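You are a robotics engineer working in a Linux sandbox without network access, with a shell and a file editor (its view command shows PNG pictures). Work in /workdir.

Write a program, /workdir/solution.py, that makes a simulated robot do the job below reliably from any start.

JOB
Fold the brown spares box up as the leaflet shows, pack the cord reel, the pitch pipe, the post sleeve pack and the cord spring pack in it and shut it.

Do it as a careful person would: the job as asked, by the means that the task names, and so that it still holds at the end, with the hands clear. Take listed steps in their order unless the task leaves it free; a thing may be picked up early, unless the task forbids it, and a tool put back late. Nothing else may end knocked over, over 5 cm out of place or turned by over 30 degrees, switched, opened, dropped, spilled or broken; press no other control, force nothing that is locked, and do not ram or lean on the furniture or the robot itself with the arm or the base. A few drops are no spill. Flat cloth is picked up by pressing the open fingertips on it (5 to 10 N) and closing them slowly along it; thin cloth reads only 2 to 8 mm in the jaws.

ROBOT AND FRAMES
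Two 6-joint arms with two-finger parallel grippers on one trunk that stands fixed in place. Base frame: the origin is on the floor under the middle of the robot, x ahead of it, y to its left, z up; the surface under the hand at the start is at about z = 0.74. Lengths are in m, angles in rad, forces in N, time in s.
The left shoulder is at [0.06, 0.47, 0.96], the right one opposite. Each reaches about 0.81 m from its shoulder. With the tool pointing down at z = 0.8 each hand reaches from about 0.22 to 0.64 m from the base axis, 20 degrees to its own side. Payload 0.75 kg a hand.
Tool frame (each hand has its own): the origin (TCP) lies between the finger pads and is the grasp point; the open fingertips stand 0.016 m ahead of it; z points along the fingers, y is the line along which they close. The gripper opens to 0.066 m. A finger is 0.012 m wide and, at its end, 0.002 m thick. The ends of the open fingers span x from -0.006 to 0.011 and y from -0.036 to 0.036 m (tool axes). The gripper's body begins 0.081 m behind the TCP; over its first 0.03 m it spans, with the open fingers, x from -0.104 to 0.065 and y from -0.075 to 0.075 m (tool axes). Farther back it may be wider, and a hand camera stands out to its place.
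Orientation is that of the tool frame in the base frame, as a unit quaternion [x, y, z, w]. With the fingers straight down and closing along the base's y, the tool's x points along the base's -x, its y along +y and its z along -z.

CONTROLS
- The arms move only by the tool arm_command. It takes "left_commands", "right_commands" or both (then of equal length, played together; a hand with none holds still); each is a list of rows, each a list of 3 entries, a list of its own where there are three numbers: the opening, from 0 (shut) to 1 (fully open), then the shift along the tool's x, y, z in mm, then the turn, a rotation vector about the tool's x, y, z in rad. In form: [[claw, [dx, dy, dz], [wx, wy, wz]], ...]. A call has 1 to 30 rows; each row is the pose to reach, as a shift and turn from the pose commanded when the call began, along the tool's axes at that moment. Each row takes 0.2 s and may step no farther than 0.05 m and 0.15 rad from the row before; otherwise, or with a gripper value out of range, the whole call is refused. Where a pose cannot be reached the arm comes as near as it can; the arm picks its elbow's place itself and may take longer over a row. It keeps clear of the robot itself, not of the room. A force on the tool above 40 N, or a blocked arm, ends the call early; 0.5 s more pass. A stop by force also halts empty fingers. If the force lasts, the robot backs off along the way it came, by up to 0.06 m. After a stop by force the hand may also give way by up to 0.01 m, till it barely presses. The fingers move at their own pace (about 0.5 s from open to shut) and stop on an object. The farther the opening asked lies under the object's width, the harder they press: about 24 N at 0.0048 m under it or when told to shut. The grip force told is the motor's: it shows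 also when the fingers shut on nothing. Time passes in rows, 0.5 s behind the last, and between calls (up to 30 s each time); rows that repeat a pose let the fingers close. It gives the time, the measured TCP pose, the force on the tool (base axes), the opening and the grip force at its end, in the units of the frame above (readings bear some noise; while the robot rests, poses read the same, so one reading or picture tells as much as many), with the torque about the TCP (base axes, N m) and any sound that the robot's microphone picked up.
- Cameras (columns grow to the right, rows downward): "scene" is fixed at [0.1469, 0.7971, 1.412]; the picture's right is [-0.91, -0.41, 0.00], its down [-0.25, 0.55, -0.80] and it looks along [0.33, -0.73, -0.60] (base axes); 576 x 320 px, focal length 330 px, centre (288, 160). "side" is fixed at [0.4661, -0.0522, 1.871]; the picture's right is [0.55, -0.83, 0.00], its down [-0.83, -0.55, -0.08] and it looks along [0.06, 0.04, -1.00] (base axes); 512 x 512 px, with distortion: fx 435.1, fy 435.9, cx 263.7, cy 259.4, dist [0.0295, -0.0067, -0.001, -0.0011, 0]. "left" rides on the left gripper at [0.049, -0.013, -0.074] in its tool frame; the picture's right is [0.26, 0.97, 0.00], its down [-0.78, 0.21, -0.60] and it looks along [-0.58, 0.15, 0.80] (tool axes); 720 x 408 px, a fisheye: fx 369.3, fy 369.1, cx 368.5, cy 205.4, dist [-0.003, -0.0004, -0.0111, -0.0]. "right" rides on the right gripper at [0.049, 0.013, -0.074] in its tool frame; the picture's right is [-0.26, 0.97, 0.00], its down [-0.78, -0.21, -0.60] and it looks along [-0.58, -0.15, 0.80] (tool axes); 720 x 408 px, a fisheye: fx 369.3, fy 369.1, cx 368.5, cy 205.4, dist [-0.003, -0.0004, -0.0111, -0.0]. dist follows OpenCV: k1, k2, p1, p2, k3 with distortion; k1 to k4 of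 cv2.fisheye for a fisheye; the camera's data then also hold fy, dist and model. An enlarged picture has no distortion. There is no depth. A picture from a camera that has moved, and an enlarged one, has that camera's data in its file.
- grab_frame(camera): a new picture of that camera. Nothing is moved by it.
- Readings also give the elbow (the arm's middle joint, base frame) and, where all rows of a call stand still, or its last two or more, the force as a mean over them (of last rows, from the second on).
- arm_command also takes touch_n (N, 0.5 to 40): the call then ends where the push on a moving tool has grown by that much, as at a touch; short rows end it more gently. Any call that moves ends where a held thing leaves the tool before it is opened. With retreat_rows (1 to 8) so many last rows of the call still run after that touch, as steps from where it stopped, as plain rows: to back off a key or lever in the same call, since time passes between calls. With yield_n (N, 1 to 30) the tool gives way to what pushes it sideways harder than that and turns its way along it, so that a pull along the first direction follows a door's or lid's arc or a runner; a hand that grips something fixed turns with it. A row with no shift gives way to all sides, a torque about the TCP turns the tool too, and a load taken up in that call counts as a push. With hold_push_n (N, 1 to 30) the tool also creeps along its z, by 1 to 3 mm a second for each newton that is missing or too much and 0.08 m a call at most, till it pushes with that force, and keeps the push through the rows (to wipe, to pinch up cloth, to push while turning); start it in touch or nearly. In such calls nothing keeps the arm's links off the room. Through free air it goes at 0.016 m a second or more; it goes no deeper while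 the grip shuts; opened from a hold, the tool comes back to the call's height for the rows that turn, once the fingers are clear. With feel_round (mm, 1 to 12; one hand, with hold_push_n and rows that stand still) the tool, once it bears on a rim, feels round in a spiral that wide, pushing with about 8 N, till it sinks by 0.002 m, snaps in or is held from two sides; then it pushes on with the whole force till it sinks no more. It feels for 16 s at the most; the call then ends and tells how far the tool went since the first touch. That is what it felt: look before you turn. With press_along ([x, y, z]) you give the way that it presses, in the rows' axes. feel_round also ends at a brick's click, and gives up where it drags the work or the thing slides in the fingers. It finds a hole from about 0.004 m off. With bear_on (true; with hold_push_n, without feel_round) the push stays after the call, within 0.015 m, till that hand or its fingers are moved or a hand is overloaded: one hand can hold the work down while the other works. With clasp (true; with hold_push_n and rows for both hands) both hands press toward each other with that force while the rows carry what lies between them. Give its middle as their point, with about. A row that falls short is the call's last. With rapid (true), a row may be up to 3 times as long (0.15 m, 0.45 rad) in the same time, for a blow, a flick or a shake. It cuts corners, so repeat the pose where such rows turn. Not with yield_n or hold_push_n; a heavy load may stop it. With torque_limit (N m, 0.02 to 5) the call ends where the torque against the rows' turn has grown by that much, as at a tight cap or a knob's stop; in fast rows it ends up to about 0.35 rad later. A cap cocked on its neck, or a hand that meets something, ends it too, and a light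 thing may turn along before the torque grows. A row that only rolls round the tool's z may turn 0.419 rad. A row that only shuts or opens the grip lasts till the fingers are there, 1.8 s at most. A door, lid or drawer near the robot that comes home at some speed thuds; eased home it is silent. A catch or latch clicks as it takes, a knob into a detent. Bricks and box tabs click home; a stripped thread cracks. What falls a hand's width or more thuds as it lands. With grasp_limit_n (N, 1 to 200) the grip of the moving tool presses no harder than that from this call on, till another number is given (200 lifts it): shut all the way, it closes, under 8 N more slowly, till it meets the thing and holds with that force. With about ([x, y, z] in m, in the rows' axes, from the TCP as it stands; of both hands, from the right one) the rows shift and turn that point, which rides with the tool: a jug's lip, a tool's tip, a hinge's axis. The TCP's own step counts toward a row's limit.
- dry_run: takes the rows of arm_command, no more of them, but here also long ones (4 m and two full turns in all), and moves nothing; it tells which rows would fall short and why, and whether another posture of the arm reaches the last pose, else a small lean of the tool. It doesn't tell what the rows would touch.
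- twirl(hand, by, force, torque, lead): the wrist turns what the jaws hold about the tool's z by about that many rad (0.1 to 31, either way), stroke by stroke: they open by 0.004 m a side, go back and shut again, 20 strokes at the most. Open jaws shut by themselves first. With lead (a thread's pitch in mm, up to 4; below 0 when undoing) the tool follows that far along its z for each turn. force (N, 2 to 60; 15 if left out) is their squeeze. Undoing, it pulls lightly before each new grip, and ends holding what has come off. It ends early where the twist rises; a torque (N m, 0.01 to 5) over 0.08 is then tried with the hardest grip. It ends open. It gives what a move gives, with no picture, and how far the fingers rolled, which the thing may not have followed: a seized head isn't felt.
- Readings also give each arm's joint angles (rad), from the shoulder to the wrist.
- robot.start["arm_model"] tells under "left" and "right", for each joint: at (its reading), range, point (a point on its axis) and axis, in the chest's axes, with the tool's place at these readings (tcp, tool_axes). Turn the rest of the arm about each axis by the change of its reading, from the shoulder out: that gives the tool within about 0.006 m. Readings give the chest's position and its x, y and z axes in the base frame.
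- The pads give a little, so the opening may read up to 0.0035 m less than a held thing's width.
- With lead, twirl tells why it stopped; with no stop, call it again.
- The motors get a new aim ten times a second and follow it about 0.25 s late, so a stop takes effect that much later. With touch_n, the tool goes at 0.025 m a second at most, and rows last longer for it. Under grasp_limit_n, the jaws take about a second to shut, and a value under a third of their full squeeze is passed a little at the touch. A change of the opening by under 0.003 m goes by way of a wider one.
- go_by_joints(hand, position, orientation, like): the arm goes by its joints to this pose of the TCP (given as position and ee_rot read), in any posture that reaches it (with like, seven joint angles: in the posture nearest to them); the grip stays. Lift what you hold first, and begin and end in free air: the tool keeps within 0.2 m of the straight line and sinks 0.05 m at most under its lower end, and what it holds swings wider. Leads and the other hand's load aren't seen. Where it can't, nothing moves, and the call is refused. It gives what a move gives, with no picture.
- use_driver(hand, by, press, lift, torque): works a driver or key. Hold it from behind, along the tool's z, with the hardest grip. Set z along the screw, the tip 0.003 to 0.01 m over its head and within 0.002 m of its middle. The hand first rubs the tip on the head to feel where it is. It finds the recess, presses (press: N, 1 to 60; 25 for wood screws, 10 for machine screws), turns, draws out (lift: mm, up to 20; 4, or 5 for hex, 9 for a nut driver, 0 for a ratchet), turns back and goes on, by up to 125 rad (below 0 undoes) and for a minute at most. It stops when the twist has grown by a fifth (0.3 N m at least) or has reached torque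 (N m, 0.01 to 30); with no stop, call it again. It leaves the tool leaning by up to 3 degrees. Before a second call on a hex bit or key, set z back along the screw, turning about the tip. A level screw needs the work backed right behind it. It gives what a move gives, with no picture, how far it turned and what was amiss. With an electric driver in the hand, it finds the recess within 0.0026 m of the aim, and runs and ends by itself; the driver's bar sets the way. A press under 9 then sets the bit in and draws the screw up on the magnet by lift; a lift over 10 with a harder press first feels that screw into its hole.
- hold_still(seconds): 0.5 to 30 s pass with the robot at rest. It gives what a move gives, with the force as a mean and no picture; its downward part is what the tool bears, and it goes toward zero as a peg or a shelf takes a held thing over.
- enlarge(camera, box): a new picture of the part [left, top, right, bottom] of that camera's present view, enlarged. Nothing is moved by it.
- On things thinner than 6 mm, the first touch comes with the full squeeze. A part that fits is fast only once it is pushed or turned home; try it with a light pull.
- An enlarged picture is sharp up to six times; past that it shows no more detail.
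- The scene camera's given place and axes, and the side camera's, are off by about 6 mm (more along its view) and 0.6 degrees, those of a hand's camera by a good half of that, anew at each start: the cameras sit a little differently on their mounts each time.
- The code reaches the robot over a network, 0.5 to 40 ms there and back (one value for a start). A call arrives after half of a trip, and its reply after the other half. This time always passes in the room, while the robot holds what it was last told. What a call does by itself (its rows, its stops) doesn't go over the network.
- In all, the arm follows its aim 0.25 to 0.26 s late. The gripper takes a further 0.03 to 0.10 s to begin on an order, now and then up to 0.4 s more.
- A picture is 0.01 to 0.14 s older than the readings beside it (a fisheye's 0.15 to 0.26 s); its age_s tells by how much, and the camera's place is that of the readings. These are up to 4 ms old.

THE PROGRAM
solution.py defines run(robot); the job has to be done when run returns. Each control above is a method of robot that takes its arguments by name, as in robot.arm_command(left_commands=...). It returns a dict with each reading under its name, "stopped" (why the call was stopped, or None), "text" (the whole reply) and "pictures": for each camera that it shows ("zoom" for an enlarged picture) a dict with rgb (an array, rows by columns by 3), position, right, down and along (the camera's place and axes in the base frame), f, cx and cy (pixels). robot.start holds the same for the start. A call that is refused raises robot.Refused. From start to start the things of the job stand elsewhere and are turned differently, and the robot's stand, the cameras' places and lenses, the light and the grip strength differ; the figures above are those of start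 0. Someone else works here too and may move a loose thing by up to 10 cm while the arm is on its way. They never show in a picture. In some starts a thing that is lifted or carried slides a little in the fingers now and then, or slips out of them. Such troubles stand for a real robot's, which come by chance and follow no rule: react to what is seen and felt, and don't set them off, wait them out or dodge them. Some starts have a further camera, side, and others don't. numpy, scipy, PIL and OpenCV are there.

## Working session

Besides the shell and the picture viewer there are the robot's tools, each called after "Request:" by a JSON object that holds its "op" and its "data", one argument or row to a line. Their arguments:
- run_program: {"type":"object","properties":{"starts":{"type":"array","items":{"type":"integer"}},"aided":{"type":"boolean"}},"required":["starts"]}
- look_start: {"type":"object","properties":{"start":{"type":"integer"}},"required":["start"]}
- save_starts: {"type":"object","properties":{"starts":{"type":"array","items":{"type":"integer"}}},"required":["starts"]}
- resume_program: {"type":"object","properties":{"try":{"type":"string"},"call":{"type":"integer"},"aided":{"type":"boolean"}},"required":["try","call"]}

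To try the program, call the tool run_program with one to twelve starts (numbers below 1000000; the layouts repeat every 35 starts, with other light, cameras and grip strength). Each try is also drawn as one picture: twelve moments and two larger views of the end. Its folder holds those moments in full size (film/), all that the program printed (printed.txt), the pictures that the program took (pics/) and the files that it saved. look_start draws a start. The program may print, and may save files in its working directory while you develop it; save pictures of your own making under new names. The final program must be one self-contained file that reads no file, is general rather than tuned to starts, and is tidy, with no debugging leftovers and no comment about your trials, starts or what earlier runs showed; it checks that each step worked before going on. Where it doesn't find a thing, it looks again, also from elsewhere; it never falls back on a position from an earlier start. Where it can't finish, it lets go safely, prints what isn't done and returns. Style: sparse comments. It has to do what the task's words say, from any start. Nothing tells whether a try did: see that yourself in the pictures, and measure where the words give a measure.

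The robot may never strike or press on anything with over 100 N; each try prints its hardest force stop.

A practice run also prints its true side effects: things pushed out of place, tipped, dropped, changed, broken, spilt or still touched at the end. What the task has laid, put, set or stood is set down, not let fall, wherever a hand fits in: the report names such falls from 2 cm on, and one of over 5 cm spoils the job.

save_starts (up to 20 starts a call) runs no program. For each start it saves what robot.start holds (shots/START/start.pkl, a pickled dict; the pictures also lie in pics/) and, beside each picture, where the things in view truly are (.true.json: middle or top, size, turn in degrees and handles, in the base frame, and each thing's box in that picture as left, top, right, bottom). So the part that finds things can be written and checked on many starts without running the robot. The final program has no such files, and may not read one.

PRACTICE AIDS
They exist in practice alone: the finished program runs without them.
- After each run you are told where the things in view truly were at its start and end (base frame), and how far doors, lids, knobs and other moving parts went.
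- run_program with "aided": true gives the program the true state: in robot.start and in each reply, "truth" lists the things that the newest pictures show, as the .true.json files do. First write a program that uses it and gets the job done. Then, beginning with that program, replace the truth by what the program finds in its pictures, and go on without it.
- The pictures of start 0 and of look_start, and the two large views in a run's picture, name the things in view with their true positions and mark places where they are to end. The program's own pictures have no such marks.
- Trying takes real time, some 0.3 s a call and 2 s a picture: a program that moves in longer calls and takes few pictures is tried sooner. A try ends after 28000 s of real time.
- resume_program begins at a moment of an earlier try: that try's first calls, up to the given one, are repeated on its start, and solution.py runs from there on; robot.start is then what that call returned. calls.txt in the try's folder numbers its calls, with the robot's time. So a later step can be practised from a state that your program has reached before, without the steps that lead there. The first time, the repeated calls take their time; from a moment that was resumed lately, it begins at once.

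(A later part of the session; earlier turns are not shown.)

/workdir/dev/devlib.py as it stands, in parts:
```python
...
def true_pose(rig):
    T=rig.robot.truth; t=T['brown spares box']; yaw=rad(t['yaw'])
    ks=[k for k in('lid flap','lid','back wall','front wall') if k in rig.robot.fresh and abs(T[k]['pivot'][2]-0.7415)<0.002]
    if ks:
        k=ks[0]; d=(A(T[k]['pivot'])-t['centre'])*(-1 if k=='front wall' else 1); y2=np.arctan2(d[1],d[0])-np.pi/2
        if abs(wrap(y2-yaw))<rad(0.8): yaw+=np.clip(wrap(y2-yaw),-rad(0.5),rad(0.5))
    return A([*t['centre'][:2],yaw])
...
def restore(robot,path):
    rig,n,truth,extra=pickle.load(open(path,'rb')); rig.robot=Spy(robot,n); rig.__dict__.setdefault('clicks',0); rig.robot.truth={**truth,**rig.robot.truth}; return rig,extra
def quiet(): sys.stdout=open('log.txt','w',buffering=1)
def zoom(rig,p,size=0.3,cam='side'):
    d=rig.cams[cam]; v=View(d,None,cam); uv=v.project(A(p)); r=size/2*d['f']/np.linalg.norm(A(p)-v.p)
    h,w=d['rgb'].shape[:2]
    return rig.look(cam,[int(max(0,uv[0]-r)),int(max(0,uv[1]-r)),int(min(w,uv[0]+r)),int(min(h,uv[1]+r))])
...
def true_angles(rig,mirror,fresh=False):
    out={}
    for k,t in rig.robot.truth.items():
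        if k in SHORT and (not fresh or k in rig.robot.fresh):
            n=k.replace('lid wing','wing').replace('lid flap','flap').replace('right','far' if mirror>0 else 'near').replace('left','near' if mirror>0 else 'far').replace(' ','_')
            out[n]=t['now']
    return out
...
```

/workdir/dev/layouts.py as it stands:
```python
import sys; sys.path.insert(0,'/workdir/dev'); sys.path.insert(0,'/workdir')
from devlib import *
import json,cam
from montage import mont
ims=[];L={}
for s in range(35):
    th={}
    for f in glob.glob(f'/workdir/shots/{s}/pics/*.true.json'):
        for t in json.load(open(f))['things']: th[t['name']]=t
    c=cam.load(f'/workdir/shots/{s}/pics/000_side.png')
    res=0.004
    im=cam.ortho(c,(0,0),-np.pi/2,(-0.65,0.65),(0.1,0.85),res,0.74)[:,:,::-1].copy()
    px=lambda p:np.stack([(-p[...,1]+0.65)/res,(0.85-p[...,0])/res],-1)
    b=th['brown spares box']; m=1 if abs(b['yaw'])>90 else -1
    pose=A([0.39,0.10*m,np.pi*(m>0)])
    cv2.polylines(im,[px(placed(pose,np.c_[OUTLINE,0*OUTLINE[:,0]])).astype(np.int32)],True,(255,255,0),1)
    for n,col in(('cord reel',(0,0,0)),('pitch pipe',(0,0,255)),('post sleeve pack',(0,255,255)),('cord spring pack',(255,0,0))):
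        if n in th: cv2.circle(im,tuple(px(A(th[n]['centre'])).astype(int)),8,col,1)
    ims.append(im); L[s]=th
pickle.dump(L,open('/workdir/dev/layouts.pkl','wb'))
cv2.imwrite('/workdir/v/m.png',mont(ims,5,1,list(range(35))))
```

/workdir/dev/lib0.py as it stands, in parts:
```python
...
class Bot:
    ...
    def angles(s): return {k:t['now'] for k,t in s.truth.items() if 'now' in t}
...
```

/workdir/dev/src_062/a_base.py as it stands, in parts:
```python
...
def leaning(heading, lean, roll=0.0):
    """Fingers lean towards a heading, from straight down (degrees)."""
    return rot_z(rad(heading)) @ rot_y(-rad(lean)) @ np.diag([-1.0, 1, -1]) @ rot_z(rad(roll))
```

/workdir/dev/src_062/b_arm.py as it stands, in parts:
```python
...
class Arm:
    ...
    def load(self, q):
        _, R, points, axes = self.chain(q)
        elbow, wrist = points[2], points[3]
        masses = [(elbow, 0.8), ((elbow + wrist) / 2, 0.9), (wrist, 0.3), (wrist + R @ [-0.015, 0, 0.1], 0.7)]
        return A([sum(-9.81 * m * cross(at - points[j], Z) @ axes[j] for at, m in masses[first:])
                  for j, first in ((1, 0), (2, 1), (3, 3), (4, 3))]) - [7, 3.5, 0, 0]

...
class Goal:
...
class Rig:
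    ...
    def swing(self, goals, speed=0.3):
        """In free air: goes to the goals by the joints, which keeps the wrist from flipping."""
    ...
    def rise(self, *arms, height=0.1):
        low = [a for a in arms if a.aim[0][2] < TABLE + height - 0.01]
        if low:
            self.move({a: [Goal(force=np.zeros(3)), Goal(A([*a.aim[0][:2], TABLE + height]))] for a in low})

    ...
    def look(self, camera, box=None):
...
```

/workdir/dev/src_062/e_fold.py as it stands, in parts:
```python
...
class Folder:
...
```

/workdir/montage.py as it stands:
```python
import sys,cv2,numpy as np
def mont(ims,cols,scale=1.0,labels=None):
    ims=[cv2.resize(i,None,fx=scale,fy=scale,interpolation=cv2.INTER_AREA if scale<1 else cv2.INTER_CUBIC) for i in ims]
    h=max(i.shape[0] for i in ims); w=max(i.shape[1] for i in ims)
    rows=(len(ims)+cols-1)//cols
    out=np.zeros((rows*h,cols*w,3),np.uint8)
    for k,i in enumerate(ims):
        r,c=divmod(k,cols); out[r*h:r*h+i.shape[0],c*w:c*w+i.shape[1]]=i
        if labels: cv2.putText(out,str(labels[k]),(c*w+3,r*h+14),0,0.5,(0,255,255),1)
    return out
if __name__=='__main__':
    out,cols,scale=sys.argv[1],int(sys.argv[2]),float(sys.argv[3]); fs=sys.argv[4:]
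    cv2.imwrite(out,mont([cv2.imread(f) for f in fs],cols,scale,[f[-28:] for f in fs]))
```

```bash
cd /workdir; cat solution.py; cat /tmp/k2.py; cat log.sh lg.sh; python3 dev/layouts.py
```

```text
import sys; sys.path.insert(0,'/workdir/dev')
from devlib import *
def prog(f):
    rig=f.rig; real=hasattr(rig.robot,'note')
    if not real:
        f.box=f.box.bent(**TRAY,back_wall=35,lid=27,flap=61,far_wing=90,near_wing=90); f.lower_lid()
    f.tuck_flap(); watch(rig)
    if real: save(rig,'b',box=f.box)
    park_arm(rig,*rig.arms); f.note('end',f.front,pic=True)
    if real:
        zoom(rig,f.box.at(0,0,30),0.3,'scene'); rig.call('hold_still',seconds=20); f.note('later',f.front); zoom(rig,f.box.at(0,0,30),0.3,'side')
def run(robot):
    quiet(); rig,ex_=restore(robot,'/workdir/runs/059_start5/a.pkl')
    f=Folder(rig,ex_['box'])
    prog(f)
import sys; sys.path.insert(0,'/workdir/dev'); sys.path.insert(0,'/workdir')
import solution; from solution import *
rig,f=fake(*eval(sys.argv[1]) if len(sys.argv)>1 else (0.415,0.047))
def note(tag,arm,*a,**k):
    w={k:round(float(v)*1000) for k,v in rig.__dict__.get('watch',{}).items()}; rig.watch={}
    print(f'{str(tag):10}',*[f'{k}={v}' for k,v in w.items()],'|',f.box.local(arm.aim[0]).round(0),'z',(f.box.local(f.box.at(0,0)+arm.aim[1][:,2]*MM)).round(2),'x',(f.box.local(f.box.at(0,0)+arm.aim[1][:,0]*MM)).round(1), 'q',arm.aim_q.round(1), near_box(rig,k['shape']) if 'shape' in k else '')
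f.note=note
prog(f)
d=/workdir/runs/$(ls -t /workdir/runs | head -1); echo $d; cat $d/log.txt | cut -c1-${1:-220}
./log.sh 260 | sed 's/[LR]S=\(9[01]\|89\).. //g; s/[LR]FE=89.. //g; s/FW=89.. WT=9[34].. IW=85.. //; s/[LR]BE=8[5-8].. //g; s/np.float64//g' | grep -v '^     model'
```

View /workdir/v/m.png

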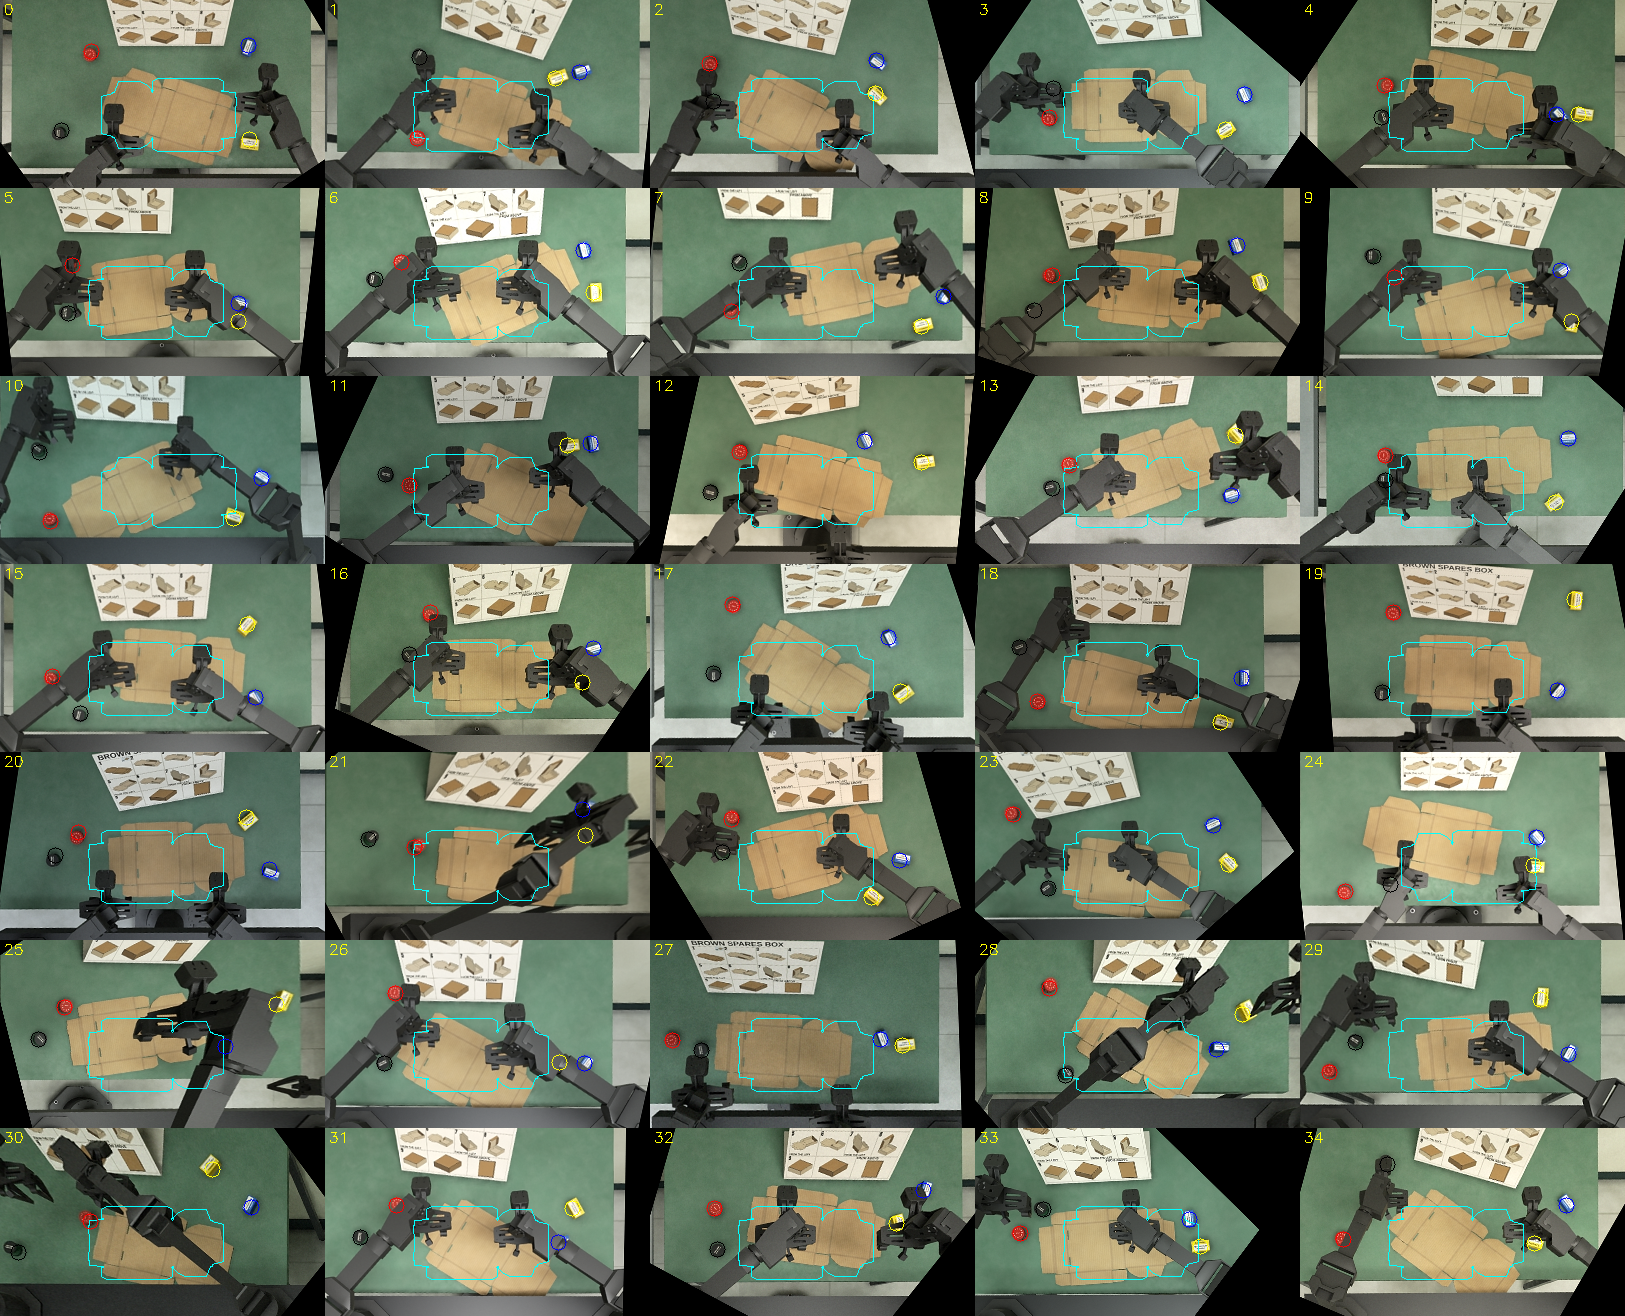

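```bash
cd /workdir; python3 - <<'E'
import pickle,numpy as np
np.set_printoptions(precision=3,suppress=True,linewidth=200)
L=pickle.load(open('dev/layouts.pkl','rb'))
for s in range(35):
    d=pickle.load(open(f'shots/{s}/start.pkl','rb'))
    t=L[s]; g=lambda n:(tuple(np.round(t[n]['centre'][:2],2).tolist()),round(t[n]['yaw'])) if n in t else None
    print(s,np.round(d['chest position'],3),np.round(d['left_position'],2),np.round(d['right_position'],2),g('brown spares box'),g('cord reel')[0],g('pitch pipe')[0],g('post sleeve pack'),g('cord spring pack'))
print(L[0].keys()); print([ (k,v) for k,v in L[0].items() if 'spares box' not in k][:8])
E
ls runs/051_start5/pics runs/058_start5/pics | head -80
```

```text
0 [ 0.   -0.    0.96] [0.34 0.1  1.04] [ 0.45 -0.29  0.98] ((0.38, -0.11), -18) (0.33, 0.4) (0.64, 0.28) ((0.29, -0.35), 83) ((0.67, -0.34), 159)
1 [ 0.   -0.    0.96] [0.37 0.19 1.  ] [ 0.27 -0.1   1.07] ((0.4, 0.02), 162) (0.62, 0.27) (0.3, 0.28) ((0.54, -0.27), -69) ((0.56, -0.37), 108)
2 [ 0.   -0.    0.96] [0.43 0.3  0.97] [ 0.35 -0.07  1.  ] ((0.4, 0.12), 154) (0.44, 0.4) (0.6, 0.41) ((0.48, -0.25), -134) ((0.61, -0.25), -126)
3 [-0.    0.    0.96] [0.37 0.19 1.02] [ 0.33 -0.12  0.99] ((0.44, 0.07), -179) (0.5, 0.34) (0.38, 0.35) ((0.33, -0.35), 123) ((0.47, -0.43), -156)
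4 [-0.   -0.    0.96] [0.32 0.16 1.05] [ 0.26 -0.13  1.07] ((0.48, 0.04), 166) (0.38, 0.33) (0.51, 0.31) ((0.39, -0.46), 81) ((0.39, -0.38), -137)
5 [-0.   -0.    0.96] [0.35 0.22 1.05] [ 0.35 -0.08  1.01] ((0.42, 0.12), -172) (0.35, 0.38) (0.54, 0.36) ((0.32, -0.3), -81) ((0.39, -0.31), -107)
6 [-0.   -0.    0.96] [0.33 0.12 1.05] [ 0.34 -0.11  1.05] ((0.41, -0.02), -157) (0.48, 0.45) (0.55, 0.34) ((0.43, -0.42), -176) ((0.6, -0.38), -165)
7 [-0.   -0.    0.96] [0.34 0.1  1.  ] [ 0.38 -0.23  1.04] ((0.46, -0.08), -168) (0.55, 0.29) (0.36, 0.32) ((0.3, -0.43), 104) ((0.42, -0.52), -30)
8 [-0.   -0.    0.96] [0.4  0.12 0.97] [ 0.33 -0.14  1.05] ((0.45, -0.01), 174) (0.36, 0.41) (0.5, 0.34) ((0.47, -0.49), 20) ((0.62, -0.4), 20)
9 [ 0.   -0.    0.96] [0.4  0.13 0.97] [ 0.36 -0.21  1.01] ((0.33, -0.02), -166) (0.58, 0.36) (0.49, 0.27) ((0.32, -0.43), 167) ((0.52, -0.39), -55)
10 [ 0.   -0.    0.96] [0.44 0.31 1.04] [ 0.34 -0.08  1.01] ((0.4, 0.06), 24) (0.54, 0.49) (0.27, 0.45) ((0.28, -0.28), -109) ((0.44, -0.39), -122)
11 [-0.    0.    0.96] [0.33 0.12 1.02] [ 0.38 -0.17  0.97] ((0.4, -0.05), 156) (0.45, 0.41) (0.41, 0.31) ((0.57, -0.32), -82) ((0.58, -0.41), 10)
12 [-0.   -0.    0.96] [0.39 0.16 0.98] [ 0.28 -0.09  1.07] ((0.44, 0.04), 166) (0.38, 0.41) (0.54, 0.29) ((0.5, -0.44), 99) ((0.59, -0.21), 25)
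13 [-0.    0.    0.96] [0.33 0.12 0.99] [ 0.36 -0.21  1.06] ((0.46, 0.0), -160) (0.4, 0.34) (0.49, 0.27) ((0.61, -0.39), 42) ((0.37, -0.37), 108)
14 [ 0.   -0.    0.96] [0.34 0.08 0.99] [ 0.32 -0.15  1.04] ((0.5, -0.02), -177) (0.43, 0.31) (0.53, 0.31) ((0.34, -0.37), -53) ((0.6, -0.42), 93)
15 [-0.    0.    0.96] [0.33 0.13 1.  ] [ 0.27 -0.11  1.06] ((0.45, 0.02), 175) (0.25, 0.33) (0.4, 0.44) ((0.61, -0.34), 139) ((0.32, -0.37), -151)
16 [-0.    0.    0.96] [0.38 0.17 0.98] [ 0.33 -0.13  1.04] ((0.42, 0.02), -180) (0.49, 0.31) (0.65, 0.23) ((0.38, -0.38), 62) ((0.51, -0.42), 107)
17 [-0.    0.    0.96] [0.38 0.18 1.01] [ 0.34 -0.11  1.03] ((0.44, 0.08), 149) (0.41, 0.4) (0.69, 0.32) ((0.34, -0.35), 126) ((0.56, -0.3), -153)
18 [-0.    0.    0.96] [0.4  0.24 1.05] [ 0.28 -0.05  0.95] ((0.33, 0.1), 165) (0.51, 0.47) (0.3, 0.4) ((0.22, -0.33), -108) ((0.39, -0.42), 0)
19 [-0.    0.    0.96] [0.28 0.09 1.07] [ 0.33 -0.13  1.01] ((0.42, 0.04), 177) (0.34, 0.32) (0.66, 0.28) ((0.71, -0.45), -6) ((0.34, -0.38), 140)
20 [0.   0.   0.96] [0.33 0.13 1.02] [ 0.31 -0.16  1.04] ((0.44, 0.02), -178) (0.44, 0.43) (0.53, 0.34) ((0.59, -0.34), -50) ((0.38, -0.43), 70)
21 [ 0.   -0.    0.96] [0.32 0.14 1.03] [ 0.32 -0.16  1.07] ((0.39, 0.02), 174) (0.5, 0.48) (0.47, 0.29) ((0.51, -0.39), -1) ((0.62, -0.38), -113)
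22 [0.   0.   0.96] [0.35 0.23 1.06] [ 0.33 -0.13  0.99] ((0.43, 0.06), -165) (0.45, 0.36) (0.58, 0.32) ((0.27, -0.23), 52) ((0.42, -0.35), 79)
23 [ 0.   -0.    0.96] [0.35 0.23 0.98] [ 0.35 -0.06  0.97] ((0.35, 0.1), 172) (0.3, 0.36) (0.6, 0.5) ((0.4, -0.36), 43) ((0.56, -0.3), -65)
24 [0.   0.   0.96] [0.37 0.24 1.04] [ 0.33 -0.13  1.01] ((0.49, 0.05), -12) (0.32, 0.29) (0.29, 0.47) ((0.4, -0.29), -94) ((0.51, -0.3), 41)
25 [0.   0.   0.96] [0.41 0.32 1.08] [ 0.28 -0.06  1.05] ((0.46, 0.18), -172) (0.45, 0.5) (0.58, 0.39) ((0.59, -0.46), 155) ((0.42, -0.25), 57)
26 [0.   0.   0.96] [0.36 0.22 1.01] [ 0.28 -0.05  1.06] ((0.37, 0.15), 152) (0.36, 0.41) (0.64, 0.37) ((0.36, -0.29), -143) ((0.36, -0.39), -36)
27 [-0.    0.    0.96] [0.36 0.32 1.08] [ 0.29 -0.02  1.07] ((0.41, 0.2), 176) (0.41, 0.44) (0.45, 0.56) ((0.43, -0.36), 97) ((0.45, -0.27), -160)
28 [-0.    0.    0.96] [0.32 0.14 1.05] [ 0.37 -0.2   1.04] ((0.46, 0.05), 149) (0.31, 0.29) (0.66, 0.35) ((0.55, -0.42), 26) ((0.41, -0.32), -93)
29 [0.   0.   0.96] [0.41 0.25 1.01] [ 0.27 -0.09  1.07] ((0.4, -0.01), -174) (0.44, 0.43) (0.32, 0.53) ((0.61, -0.31), 175) ((0.39, -0.42), 151)
30 [-0.   -0.    0.96] [0.4  0.23 0.98] [ 0.35 -0.08  0.99] ((0.37, 0.06), 168) (0.35, 0.58) (0.48, 0.29) ((0.68, -0.2), 140) ((0.53, -0.36), 153)
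31 [-0.    0.    0.96] [0.37 0.2  1.01] [ 0.35 -0.07  0.97] ((0.37, 0.06), 148) (0.41, 0.51) (0.54, 0.36) ((0.53, -0.34), -151) ((0.39, -0.29), -75)
32 [-0.   -0.    0.96] [0.31 0.17 1.07] [ 0.32 -0.16  1.04] ((0.46, 0.06), 171) (0.36, 0.38) (0.53, 0.39) ((0.47, -0.34), 16) ((0.6, -0.44), -18)
33 [ 0.   -0.    0.96] [0.4  0.29 1.07] [ 0.35 -0.05  0.97] ((0.38, 0.19), -176) (0.52, 0.38) (0.43, 0.47) ((0.38, -0.25), -84) ((0.48, -0.21), -175)
34 [-0.   -0.    0.96] [0.44 0.29 0.98] [ 0.33 -0.14  1.05] ((0.4, 0.09), 143) (0.7, 0.3) (0.4, 0.48) ((0.39, -0.29), 73) ((0.54, -0.42), 37)
dict_keys(['brown spares box', 'cord reel', 'brown spares box inside', 'pitch pipe', 'post sleeve pack', 'cord spring pack', 'brown spares box right front ear', 'brown spares box wall top', 'brown spares box inner wall', 'brown spares box front wall', 'brown spares box right side', 'brown spares box left lid wing', 'brown spares box left back ear', 'brown spares box lid', 'brown spares box back wall', 'brown spares box lid flap'])
[('cord reel', {'name': 'cord reel', 'centre': [0.33, 0.404, 0.751], 'size': [0.05, 0.05, 0.022], 'yaw': -4.0, 'tilt': 0, 'foot_top_z': [0.74, 0.762], 'box': [579, 69, 626, 120]}), ('pitch pipe', {'name': 'pitch pipe', 'centre': [0.642, 0.283, 0.749], 'size': [0.053, 0.053, 0.018], 'yaw': -42.0, 'tilt': 0, 'foot_top_z': [0.74, 0.758], 'box': [414, 252, 451, 285]}), ('post sleeve pack', {'name': 'post sleeve pack', 'centre': [0.291, -0.348, 0.75], 'size': [0.07, 0.042, 0.02], 'yaw': 83.0, 'tilt': 0, 'foot_top_z': [0.74, 0.76], 'box': [-6, -69, 61, 17]}), ('cord spring pack', {'name': 'cord spring pack', 'centre': [0.669, -0.344, 0.749], 'size': [0.062, 0.036, 0.018], 'yaw': 159.0, 'tilt': 0, 'foot_top_z': [0.74, 0.758]})]
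runs/051_start5/pics:
256_side.json
256_side.png
260_side.json
260_side.png
262_side.json
262_side.png
269_side.json
269_side.png
271_side.json
271_side.png
275_side.json
275_side.png
278_side.json
278_side.png
284_side.json
284_side.png
286_side.json
286_side.png
290_side.json
290_side.png
294_side.json
294_side.png

runs/058_start5/pics:
337_side.json
337_side.png
341_zoom.json
341_zoom.png
342_side.json
342_side.png
345_zoom.json
345_zoom.png
346_side.json
346_side.png
351_side.json
351_side.png
353_zoom.json
353_zoom.png
354_side.json
354_side.png
356_zoom.json
356_zoom.png
357_side.json
357_side.png
361_side.json
361_side.png
362_zoom.json
362_zoom.png
363_side.json
363_side.png
366_zoom.json
366_zoom.png
367_side.json
367_side.png
369_side.json
369_side.png
372_side.json
372_side.png
374_side.json
374_side.png
379_zoom.json
379_zoom.png
380_side.json
380_side.png
384_side.json
384_side.png
385_side.json
385_side.png
388_side.json
388_side.png
390_side.json
390_side.png
395_zoom.json
395_zoom.png
396_side.json
396_side.png
400_side.json
400_side.png
401_side.json
```

```bash
cd /workdir; ls runs/0{21,41,43,50,51,54,56,58,59,62}_start5/*.pkl; grep -h saved runs/0{21,41,43,50,51,54,56,58,59,62}_start5/log.txt; cat > solution.py <<'E'
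import sys; sys.path.insert(0,'/workdir/dev')
from devlib import *
def find_state(robot):
    best=[]
    for f in glob.glob('/workdir/runs/0*_start5/*.pkl'):
        try: rig=pickle.load(open(f,'rb'))[0]; best.append((np.abs(rig.left.told[0]-robot.start['left_position']).sum()+np.abs(rig.right.told[0]-robot.start['right_position']).sum(),f))
        except Exception as e: pass
    print(sorted(best)[:2]); return min(best)[1]
def run(robot):
    quiet(); rig,ex_=restore(robot,find_state(robot))
    box=ex_['box']; box=box if isinstance(box,Box) else Box(box)
    for a in rig.arms: a.__dict__.setdefault('trim',np.zeros(6))
    high=box.angles.get('back_wall',0)>10 and box.angles.get('lid',0)<80
    f=Folder(rig,box); c=box.at(0,0)
    arms=[a for a in rig.arms if not(a is f.front and a.grip==0 and a.aim[0][2]<0.78 and a.aim[0][0]>0.42)]
    rig.rise(*arms,height=0.27 if high else 0.15)
    views=[]; ang={}
    for x,y,z,head,lean in((0.30,0.24,0.92,-50,5),(0.43,0.17,0.93,-85,-10),(0.50,0.25,0.88,-110,15)):
        rig.swing({a:Goal(A([x,y*a.side+c[1]*0.6,1.0 if high and a is f.back else z]),leaning(head*a.side,lean),1) for a in arms})
        for a in rig.arms: views.append(rig.look(a.name)); ang.update(true_angles(rig,box.mirror,True))
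    for cam in('scene','side'): views.append(zoom(rig,box.at(0,60,30),0.62,cam)); ang.update(true_angles(rig,box.mirror,True))
    print(ang,true_pose(rig))
    pickle.dump((views,Box(true_pose(rig),box.mirror,ang),rig.mount_errors),open('views.pk','wb'))
E
```

```text
runs/021_start5/a.pkl
runs/041_start5/a.pkl
runs/041_start5/b.pkl
runs/043_start5/a.pkl
runs/050_start5/a.pkl
runs/051_start5/a.pkl
runs/054_start5/a.pkl
runs/054_start5/b.pkl
runs/054_start5/c.pkl
runs/056_start5/a.pkl
runs/056_start5/b.pkl
runs/056_start5/d.pkl
runs/058_start5/a.pkl
runs/058_start5/b.pkl
runs/059_start5/a.pkl
runs/059_start5/b.pkl
runs/062_start5/b.pkl
saved a at call 76
saved a at call 116
saved b at call 144
saved a at call 173
saved a at call 214
saved a at call 249
saved c at call 284
saved b at call 353
saved a at call 432
saved b at call 356
saved a at call 436
saved d at call 465
saved a at call 314
saved b at call 358
saved a at call 384
saved b at call 409
saved b at call 425
```

Request:
{"op": "resume_program", "data": {
  "try": "041_start5",
  "call": 144,
  "aided": true
}}

```text
start 5: the program ran to its end; ended at 178 s after 12 calls; force stops 0; side effects: none; picture: runs/063_start5/film.png
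truly, at the start (base frame, m): brown spares box middle [0.419, 0.119, 0.741], turned -172.0 degrees; cord reel middle [0.348, 0.378, 0.751], turned 176.0 degrees; brown spares box inside top [0.419, 0.117, 0.743], turned -172.0 degrees; pitch pipe middle [0.539, 0.362, 0.749], turned -23.0 degrees; post sleeve pack middle [0.317, -0.304, 0.75], turned -81.0 degrees; cord spring pack middle [0.388, -0.306, 0.749], turned -107.0 degrees; brown spares box right lid wing middle [0.34, -0.117, 0.741], turned to 0.0 degrees (shut 90.0, open 0.0); brown spares box right back ear middle [0.314, -0.009, 0.741], turned to 0.0 degrees (shut 90.0, open 0.0); brown spares box lid middle [0.45, -0.098, 0.741], turned to 0.0 degrees (shut 90.0, open 0.0); brown spares box back wall middle [0.435, 0.008, 0.741], turned to -0.0 degrees (shut 90.0, open 0.0); brown spares box front wall middle [0.403, 0.23, 0.741], turned to -0.0 degrees (shut 90.0, open 0.0); brown spares box wall top middle [0.398, 0.259, 0.741], turned to -0.0 degrees (shut 90.0, open 0.0); brown spares box right front ear middle [0.282, 0.213, 0.741], turned to -0.0 degrees (shut 90.0, open 0.0); brown spares box inner wall middle [0.394, 0.287, 0.741], turned to -0.0 degrees (shut 90.0, open 0.0); brown spares box lid flap middle [0.465, -0.199, 0.741], turned to 0.0 degrees (shut 90.0, open 0.0); brown spares box right side middle [0.298, 0.102, 0.741], turned to 0.0 degrees (shut 90.0, open 0.0)
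truly, at the end (base frame, m): brown spares box middle [0.416, 0.048, 0.742], turned -180.0 degrees; cord reel middle [0.348, 0.378, 0.751], turned 176.0 degrees; brown spares box inside top [0.416, 0.047, 0.743], turned -180.0 degrees; pitch pipe middle [0.539, 0.362, 0.749], turned -23.0 degrees; post sleeve pack middle [0.302, -0.305, 0.75], turned -68.0 degrees; cord spring pack middle [0.391, -0.33, 0.749], turned -92.0 degrees; brown spares box left lid wing middle [0.529, -0.174, 0.742], turned to 0.4 degrees (shut 90.0, open 0.0); brown spares box left front ear middle [0.52, 0.16, 0.766], turned to -13.8 degrees (shut 90.0, open 0.0); brown spares box lid flap middle [0.417, -0.274, 0.742], turned to 0.3 degrees (shut 90.0, open 0.0); brown spares box lid middle [0.417, -0.171, 0.741], turned to 0.0 degrees (shut 90.0, open 0.0); brown spares box inner wall middle [0.414, 0.218, 0.742], turned to -0.0 degrees (shut 90.0, open 0.0); brown spares box wall top middle [0.415, 0.189, 0.742], turned to -0.0 degrees (shut 90.0, open 0.0); brown spares box left back ear middle [0.521, -0.062, 0.766], turned to -13.8 degrees (shut 90.0, open 0.0); brown spares box front wall middle [0.415, 0.16, 0.742], turned to 0.0 degrees (shut 90.0, open 0.0); brown spares box back wall middle [0.416, -0.064, 0.741], turned to -0.0 degrees (shut 90.0, open 0.0); brown spares box right lid wing middle [0.305, -0.175, 0.742], turned to 0.4 degrees (shut 90.0, open 0.0)
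truly, parts that move: brown spares box right lid wing turns from 90 (shut) to 0 (open) degrees: 0 at the start, 0 to 0.4 on the way, 0.4 at the end; brown spares box right back ear turns from 90 (shut) to 0 (open) degrees: 0 at the start, -68 to 0.3 on the way, -34.8 at the end; brown spares box lid turns from 90 (shut) to 0 (open) degrees: 0 at the start, -0.1 to 0 on the way, 0 at the end; brown spares box back wall turns from 90 (shut) to 0 (open) degrees: -0 at the start, -0 to 0.1 on the way, -0 at the end; brown spares box front wall turns from 90 (shut) to 0 (open) degrees: -0 at the start, -0 to 0.1 on the way, 0 at the end; brown spares box wall top turns from 90 (shut) to 0 (open) degrees: -0 at the start, -0 to -0 on the way, -0 at the end; brown spares box right front ear turns from 90 (shut) to 0 (open) degrees: -0 at the start, -68 to 0.1 on the way, -34.8 at the end; brown spares box inner wall turns from 90 (shut) to 0 (open) degrees: -0 at the start, -0 to -0 on the way, -0 at the end
```

Request:
{"op": "resume_program", "data": {
  "try": "043_start5",
  "call": 173,
  "aided": true
}}

```text
start 5: the program ran to its end; ended at 232 s after 13 calls; force stops 0; side effects: none; picture: runs/064_start5/film.png
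truly, at the start (base frame, m): brown spares box middle [0.419, 0.119, 0.741], turned -172.0 degrees; cord reel middle [0.348, 0.378, 0.751], turned 176.0 degrees; brown spares box inside top [0.419, 0.117, 0.743], turned -172.0 degrees; pitch pipe middle [0.539, 0.362, 0.749], turned -23.0 degrees; post sleeve pack middle [0.317, -0.304, 0.75], turned -81.0 degrees; cord spring pack middle [0.388, -0.306, 0.749], turned -107.0 degrees; brown spares box right lid wing middle [0.34, -0.117, 0.741], turned to 0.0 degrees (shut 90.0, open 0.0); brown spares box right back ear middle [0.314, -0.009, 0.741], turned to 0.0 degrees (shut 90.0, open 0.0); brown spares box lid middle [0.45, -0.098, 0.741], turned to 0.0 degrees (shut 90.0, open 0.0); brown spares box back wall middle [0.435, 0.008, 0.741], turned to -0.0 degrees (shut 90.0, open 0.0); brown spares box front wall middle [0.403, 0.23, 0.741], turned to -0.0 degrees (shut 90.0, open 0.0); brown spares box wall top middle [0.398, 0.259, 0.741], turned to -0.0 degrees (shut 90.0, open 0.0); brown spares box right front ear middle [0.282, 0.213, 0.741], turned to -0.0 degrees (shut 90.0, open 0.0); brown spares box inner wall middle [0.394, 0.287, 0.741], turned to -0.0 degrees (shut 90.0, open 0.0); brown spares box lid flap middle [0.465, -0.199, 0.741], turned to 0.0 degrees (shut 90.0, open 0.0); brown spares box right side middle [0.298, 0.102, 0.741], turned to 0.0 degrees (shut 90.0, open 0.0)
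truly, at the end (base frame, m): brown spares box middle [0.415, 0.048, 0.741], turned -179.0 degrees; cord reel middle [0.348, 0.378, 0.751], turned 176.0 degrees; brown spares box inside top [0.415, 0.047, 0.743], turned -179.0 degrees; pitch pipe middle [0.539, 0.362, 0.749], turned -23.0 degrees; post sleeve pack middle [0.302, -0.305, 0.75], turned -68.0 degrees; cord spring pack middle [0.391, -0.33, 0.749], turned -92.0 degrees; brown spares box left lid wing middle [0.532, -0.172, 0.742], turned to 0.4 degrees (shut 90.0, open 0.0); brown spares box lid flap middle [0.423, -0.273, 0.742], turned to 0.3 degrees (shut 90.0, open 0.0); brown spares box lid middle [0.42, -0.171, 0.742], turned to -0.0 degrees (shut 90.0, open 0.0); brown spares box inner wall middle [0.411, 0.218, 0.742], turned to -0.0 degrees (shut 90.0, open 0.0); brown spares box left front ear middle [0.485, 0.132, 0.771], turned to 92.3 degrees (shut 90.0, open 0.0); brown spares box wall top middle [0.412, 0.19, 0.742], turned to 0.0 degrees (shut 90.0, open 0.0); brown spares box left back ear middle [0.525, -0.06, 0.766], turned to -13.8 degrees (shut 90.0, open 0.0); brown spares box front wall middle [0.413, 0.161, 0.741], turned to -0.0 degrees (shut 90.0, open 0.0); brown spares box back wall middle [0.418, -0.064, 0.742], turned to 0.0 degrees (shut 90.0, open 0.0); brown spares box right lid wing middle [0.309, -0.177, 0.742], turned to 0.3 degrees (shut 90.0, open 0.0)
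truly, parts that move: brown spares box right lid wing turns from 90 (shut) to 0 (open) degrees: 0 at the start, 0 to 0.4 on the way, 0.3 at the end; brown spares box right back ear turns from 90 (shut) to 0 (open) degrees: 0 at the start, -68 to 0.3 on the way, -34.8 at the end; brown spares box lid turns from 90 (shut) to 0 (open) degrees: 0 at the start, -0.1 to 0 on the way, -0 at the end; brown spares box back wall turns from 90 (shut) to 0 (open) degrees: -0 at the start, -0 to 0.1 on the way, 0 at the end; brown spares box front wall turns from 90 (shut) to 0 (open) degrees: -0 at the start, -0 to 0.1 on the way, -0 at the end; brown spares box wall top turns from 90 (shut) to 0 (open) degrees: -0 at the start, -0 to -0 on the way, 0 at the end; brown spares box right front ear turns from 90 (shut) to 0 (open) degrees: -0 at the start, -68 to 152.6 on the way, 89 at the end; brown spares box inner wall turns from 90 (shut) to 0 (open) degrees: -0 at the start, -0 to -0 on the way, -0 at the end
```

Request:
{"op": "resume_program", "data": {
  "try": "054_start5",
  "call": 284,
  "aided": true
}}

```text
start 5: the program ran to its end; ended at 371 s after 13 calls; force stops 0; side effects: spares box left side is still touched; picture: runs/065_start5/film.png
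truly, at the start (base frame, m): brown spares box middle [0.419, 0.119, 0.741], turned -172.0 degrees; cord reel middle [0.348, 0.378, 0.751], turned 176.0 degrees; brown spares box inside top [0.419, 0.117, 0.743], turned -172.0 degrees; pitch pipe middle [0.539, 0.362, 0.749], turned -23.0 degrees; post sleeve pack middle [0.317, -0.304, 0.75], turned -81.0 degrees; cord spring pack middle [0.388, -0.306, 0.749], turned -107.0 degrees; brown spares box right lid wing middle [0.34, -0.117, 0.741], turned to 0.0 degrees (shut 90.0, open 0.0); brown spares box right back ear middle [0.314, -0.009, 0.741], turned to 0.0 degrees (shut 90.0, open 0.0); brown spares box lid middle [0.45, -0.098, 0.741], turned to 0.0 degrees (shut 90.0, open 0.0); brown spares box back wall middle [0.435, 0.008, 0.741], turned to -0.0 degrees (shut 90.0, open 0.0); brown spares box front wall middle [0.403, 0.23, 0.741], turned to -0.0 degrees (shut 90.0, open 0.0); brown spares box wall top middle [0.398, 0.259, 0.741], turned to -0.0 degrees (shut 90.0, open 0.0); brown spares box right front ear middle [0.282, 0.213, 0.741], turned to -0.0 degrees (shut 90.0, open 0.0); brown spares box inner wall middle [0.394, 0.287, 0.741], turned to -0.0 degrees (shut 90.0, open 0.0); brown spares box lid flap middle [0.465, -0.199, 0.741], turned to 0.0 degrees (shut 90.0, open 0.0); brown spares box right side middle [0.298, 0.102, 0.741], turned to 0.0 degrees (shut 90.0, open 0.0)
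truly, at the end (base frame, m): brown spares box middle [0.408, 0.046, 0.745], turned 179.0 degrees; cord reel middle [0.348, 0.378, 0.751], turned 176.0 degrees; brown spares box inside top [0.408, 0.044, 0.746], turned 179.0 degrees; pitch pipe middle [0.539, 0.362, 0.749], turned -23.0 degrees; post sleeve pack middle [0.302, -0.305, 0.75], turned -68.0 degrees; cord spring pack middle [0.391, -0.332, 0.749], turned -91.0 degrees; brown spares box left side middle [0.504, 0.045, 0.772], turned to 90.3 degrees (shut 90.0, open 0.0); brown spares box inner wall middle [0.409, 0.125, 0.77], turned to 85.3 degrees (shut 90.0, open 0.0); brown spares box wall top middle [0.408, 0.129, 0.795], turned to 93.8 degrees (shut 90.0, open 0.0); brown spares box front wall middle [0.409, 0.133, 0.77], turned to 89.5 degrees (shut 90.0, open 0.0); brown spares box left back ear middle [0.474, -0.039, 0.771], turned to 88.2 degrees (shut 90.0, open 0.0); brown spares box left lid wing middle [0.517, -0.178, 0.745], turned to 0.3 degrees (shut 90.0, open 0.0); brown spares box back wall middle [0.406, -0.067, 0.745], turned to -0.9 degrees (shut 90.0, open 0.0); brown spares box lid flap middle [0.404, -0.276, 0.742], turned to 0.4 degrees (shut 90.0, open 0.0); brown spares box lid middle [0.405, -0.174, 0.744], turned to -0.2 degrees (shut 90.0, open 0.0); brown spares box right side middle [0.312, 0.047, 0.77], turned to 91.5 degrees (shut 90.0, open 0.0)
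truly, parts that move: brown spares box right lid wing turns from 90 (shut) to 0 (open) degrees: 0 at the start, 0 to 0.3 on the way, 0.3 at the end; brown spares box right back ear turns from 90 (shut) to 0 (open) degrees: 0 at the start, 0 to 85.3 on the way, 85.3 at the end; brown spares box lid turns from 90 (shut) to 0 (open) degrees: 0 at the start, -0.2 to 0 on the way, -0.2 at the end; brown spares box back wall turns from 90 (shut) to 0 (open) degrees: -0 at the start, -1.1 to -0 on the way, -0.9 at the end; brown spares box front wall turns from 90 (shut) to 0 (open) degrees: -0 at the start, -0 to 89.5 on the way, 89.5 at the end; brown spares box wall top turns from 90 (shut) to 0 (open) degrees: -0 at the start, -0 to 93.9 on the way, 93.8 at the end; brown spares box right front ear turns from 90 (shut) to 0 (open) degrees: -0 at the start, -0 to 89.6 on the way, 89.6 at the end; brown spares box inner wall turns from 90 (shut) to 0 (open) degrees: -0 at the start, -0 to 85.3 on the way, 85.3 at the end
```

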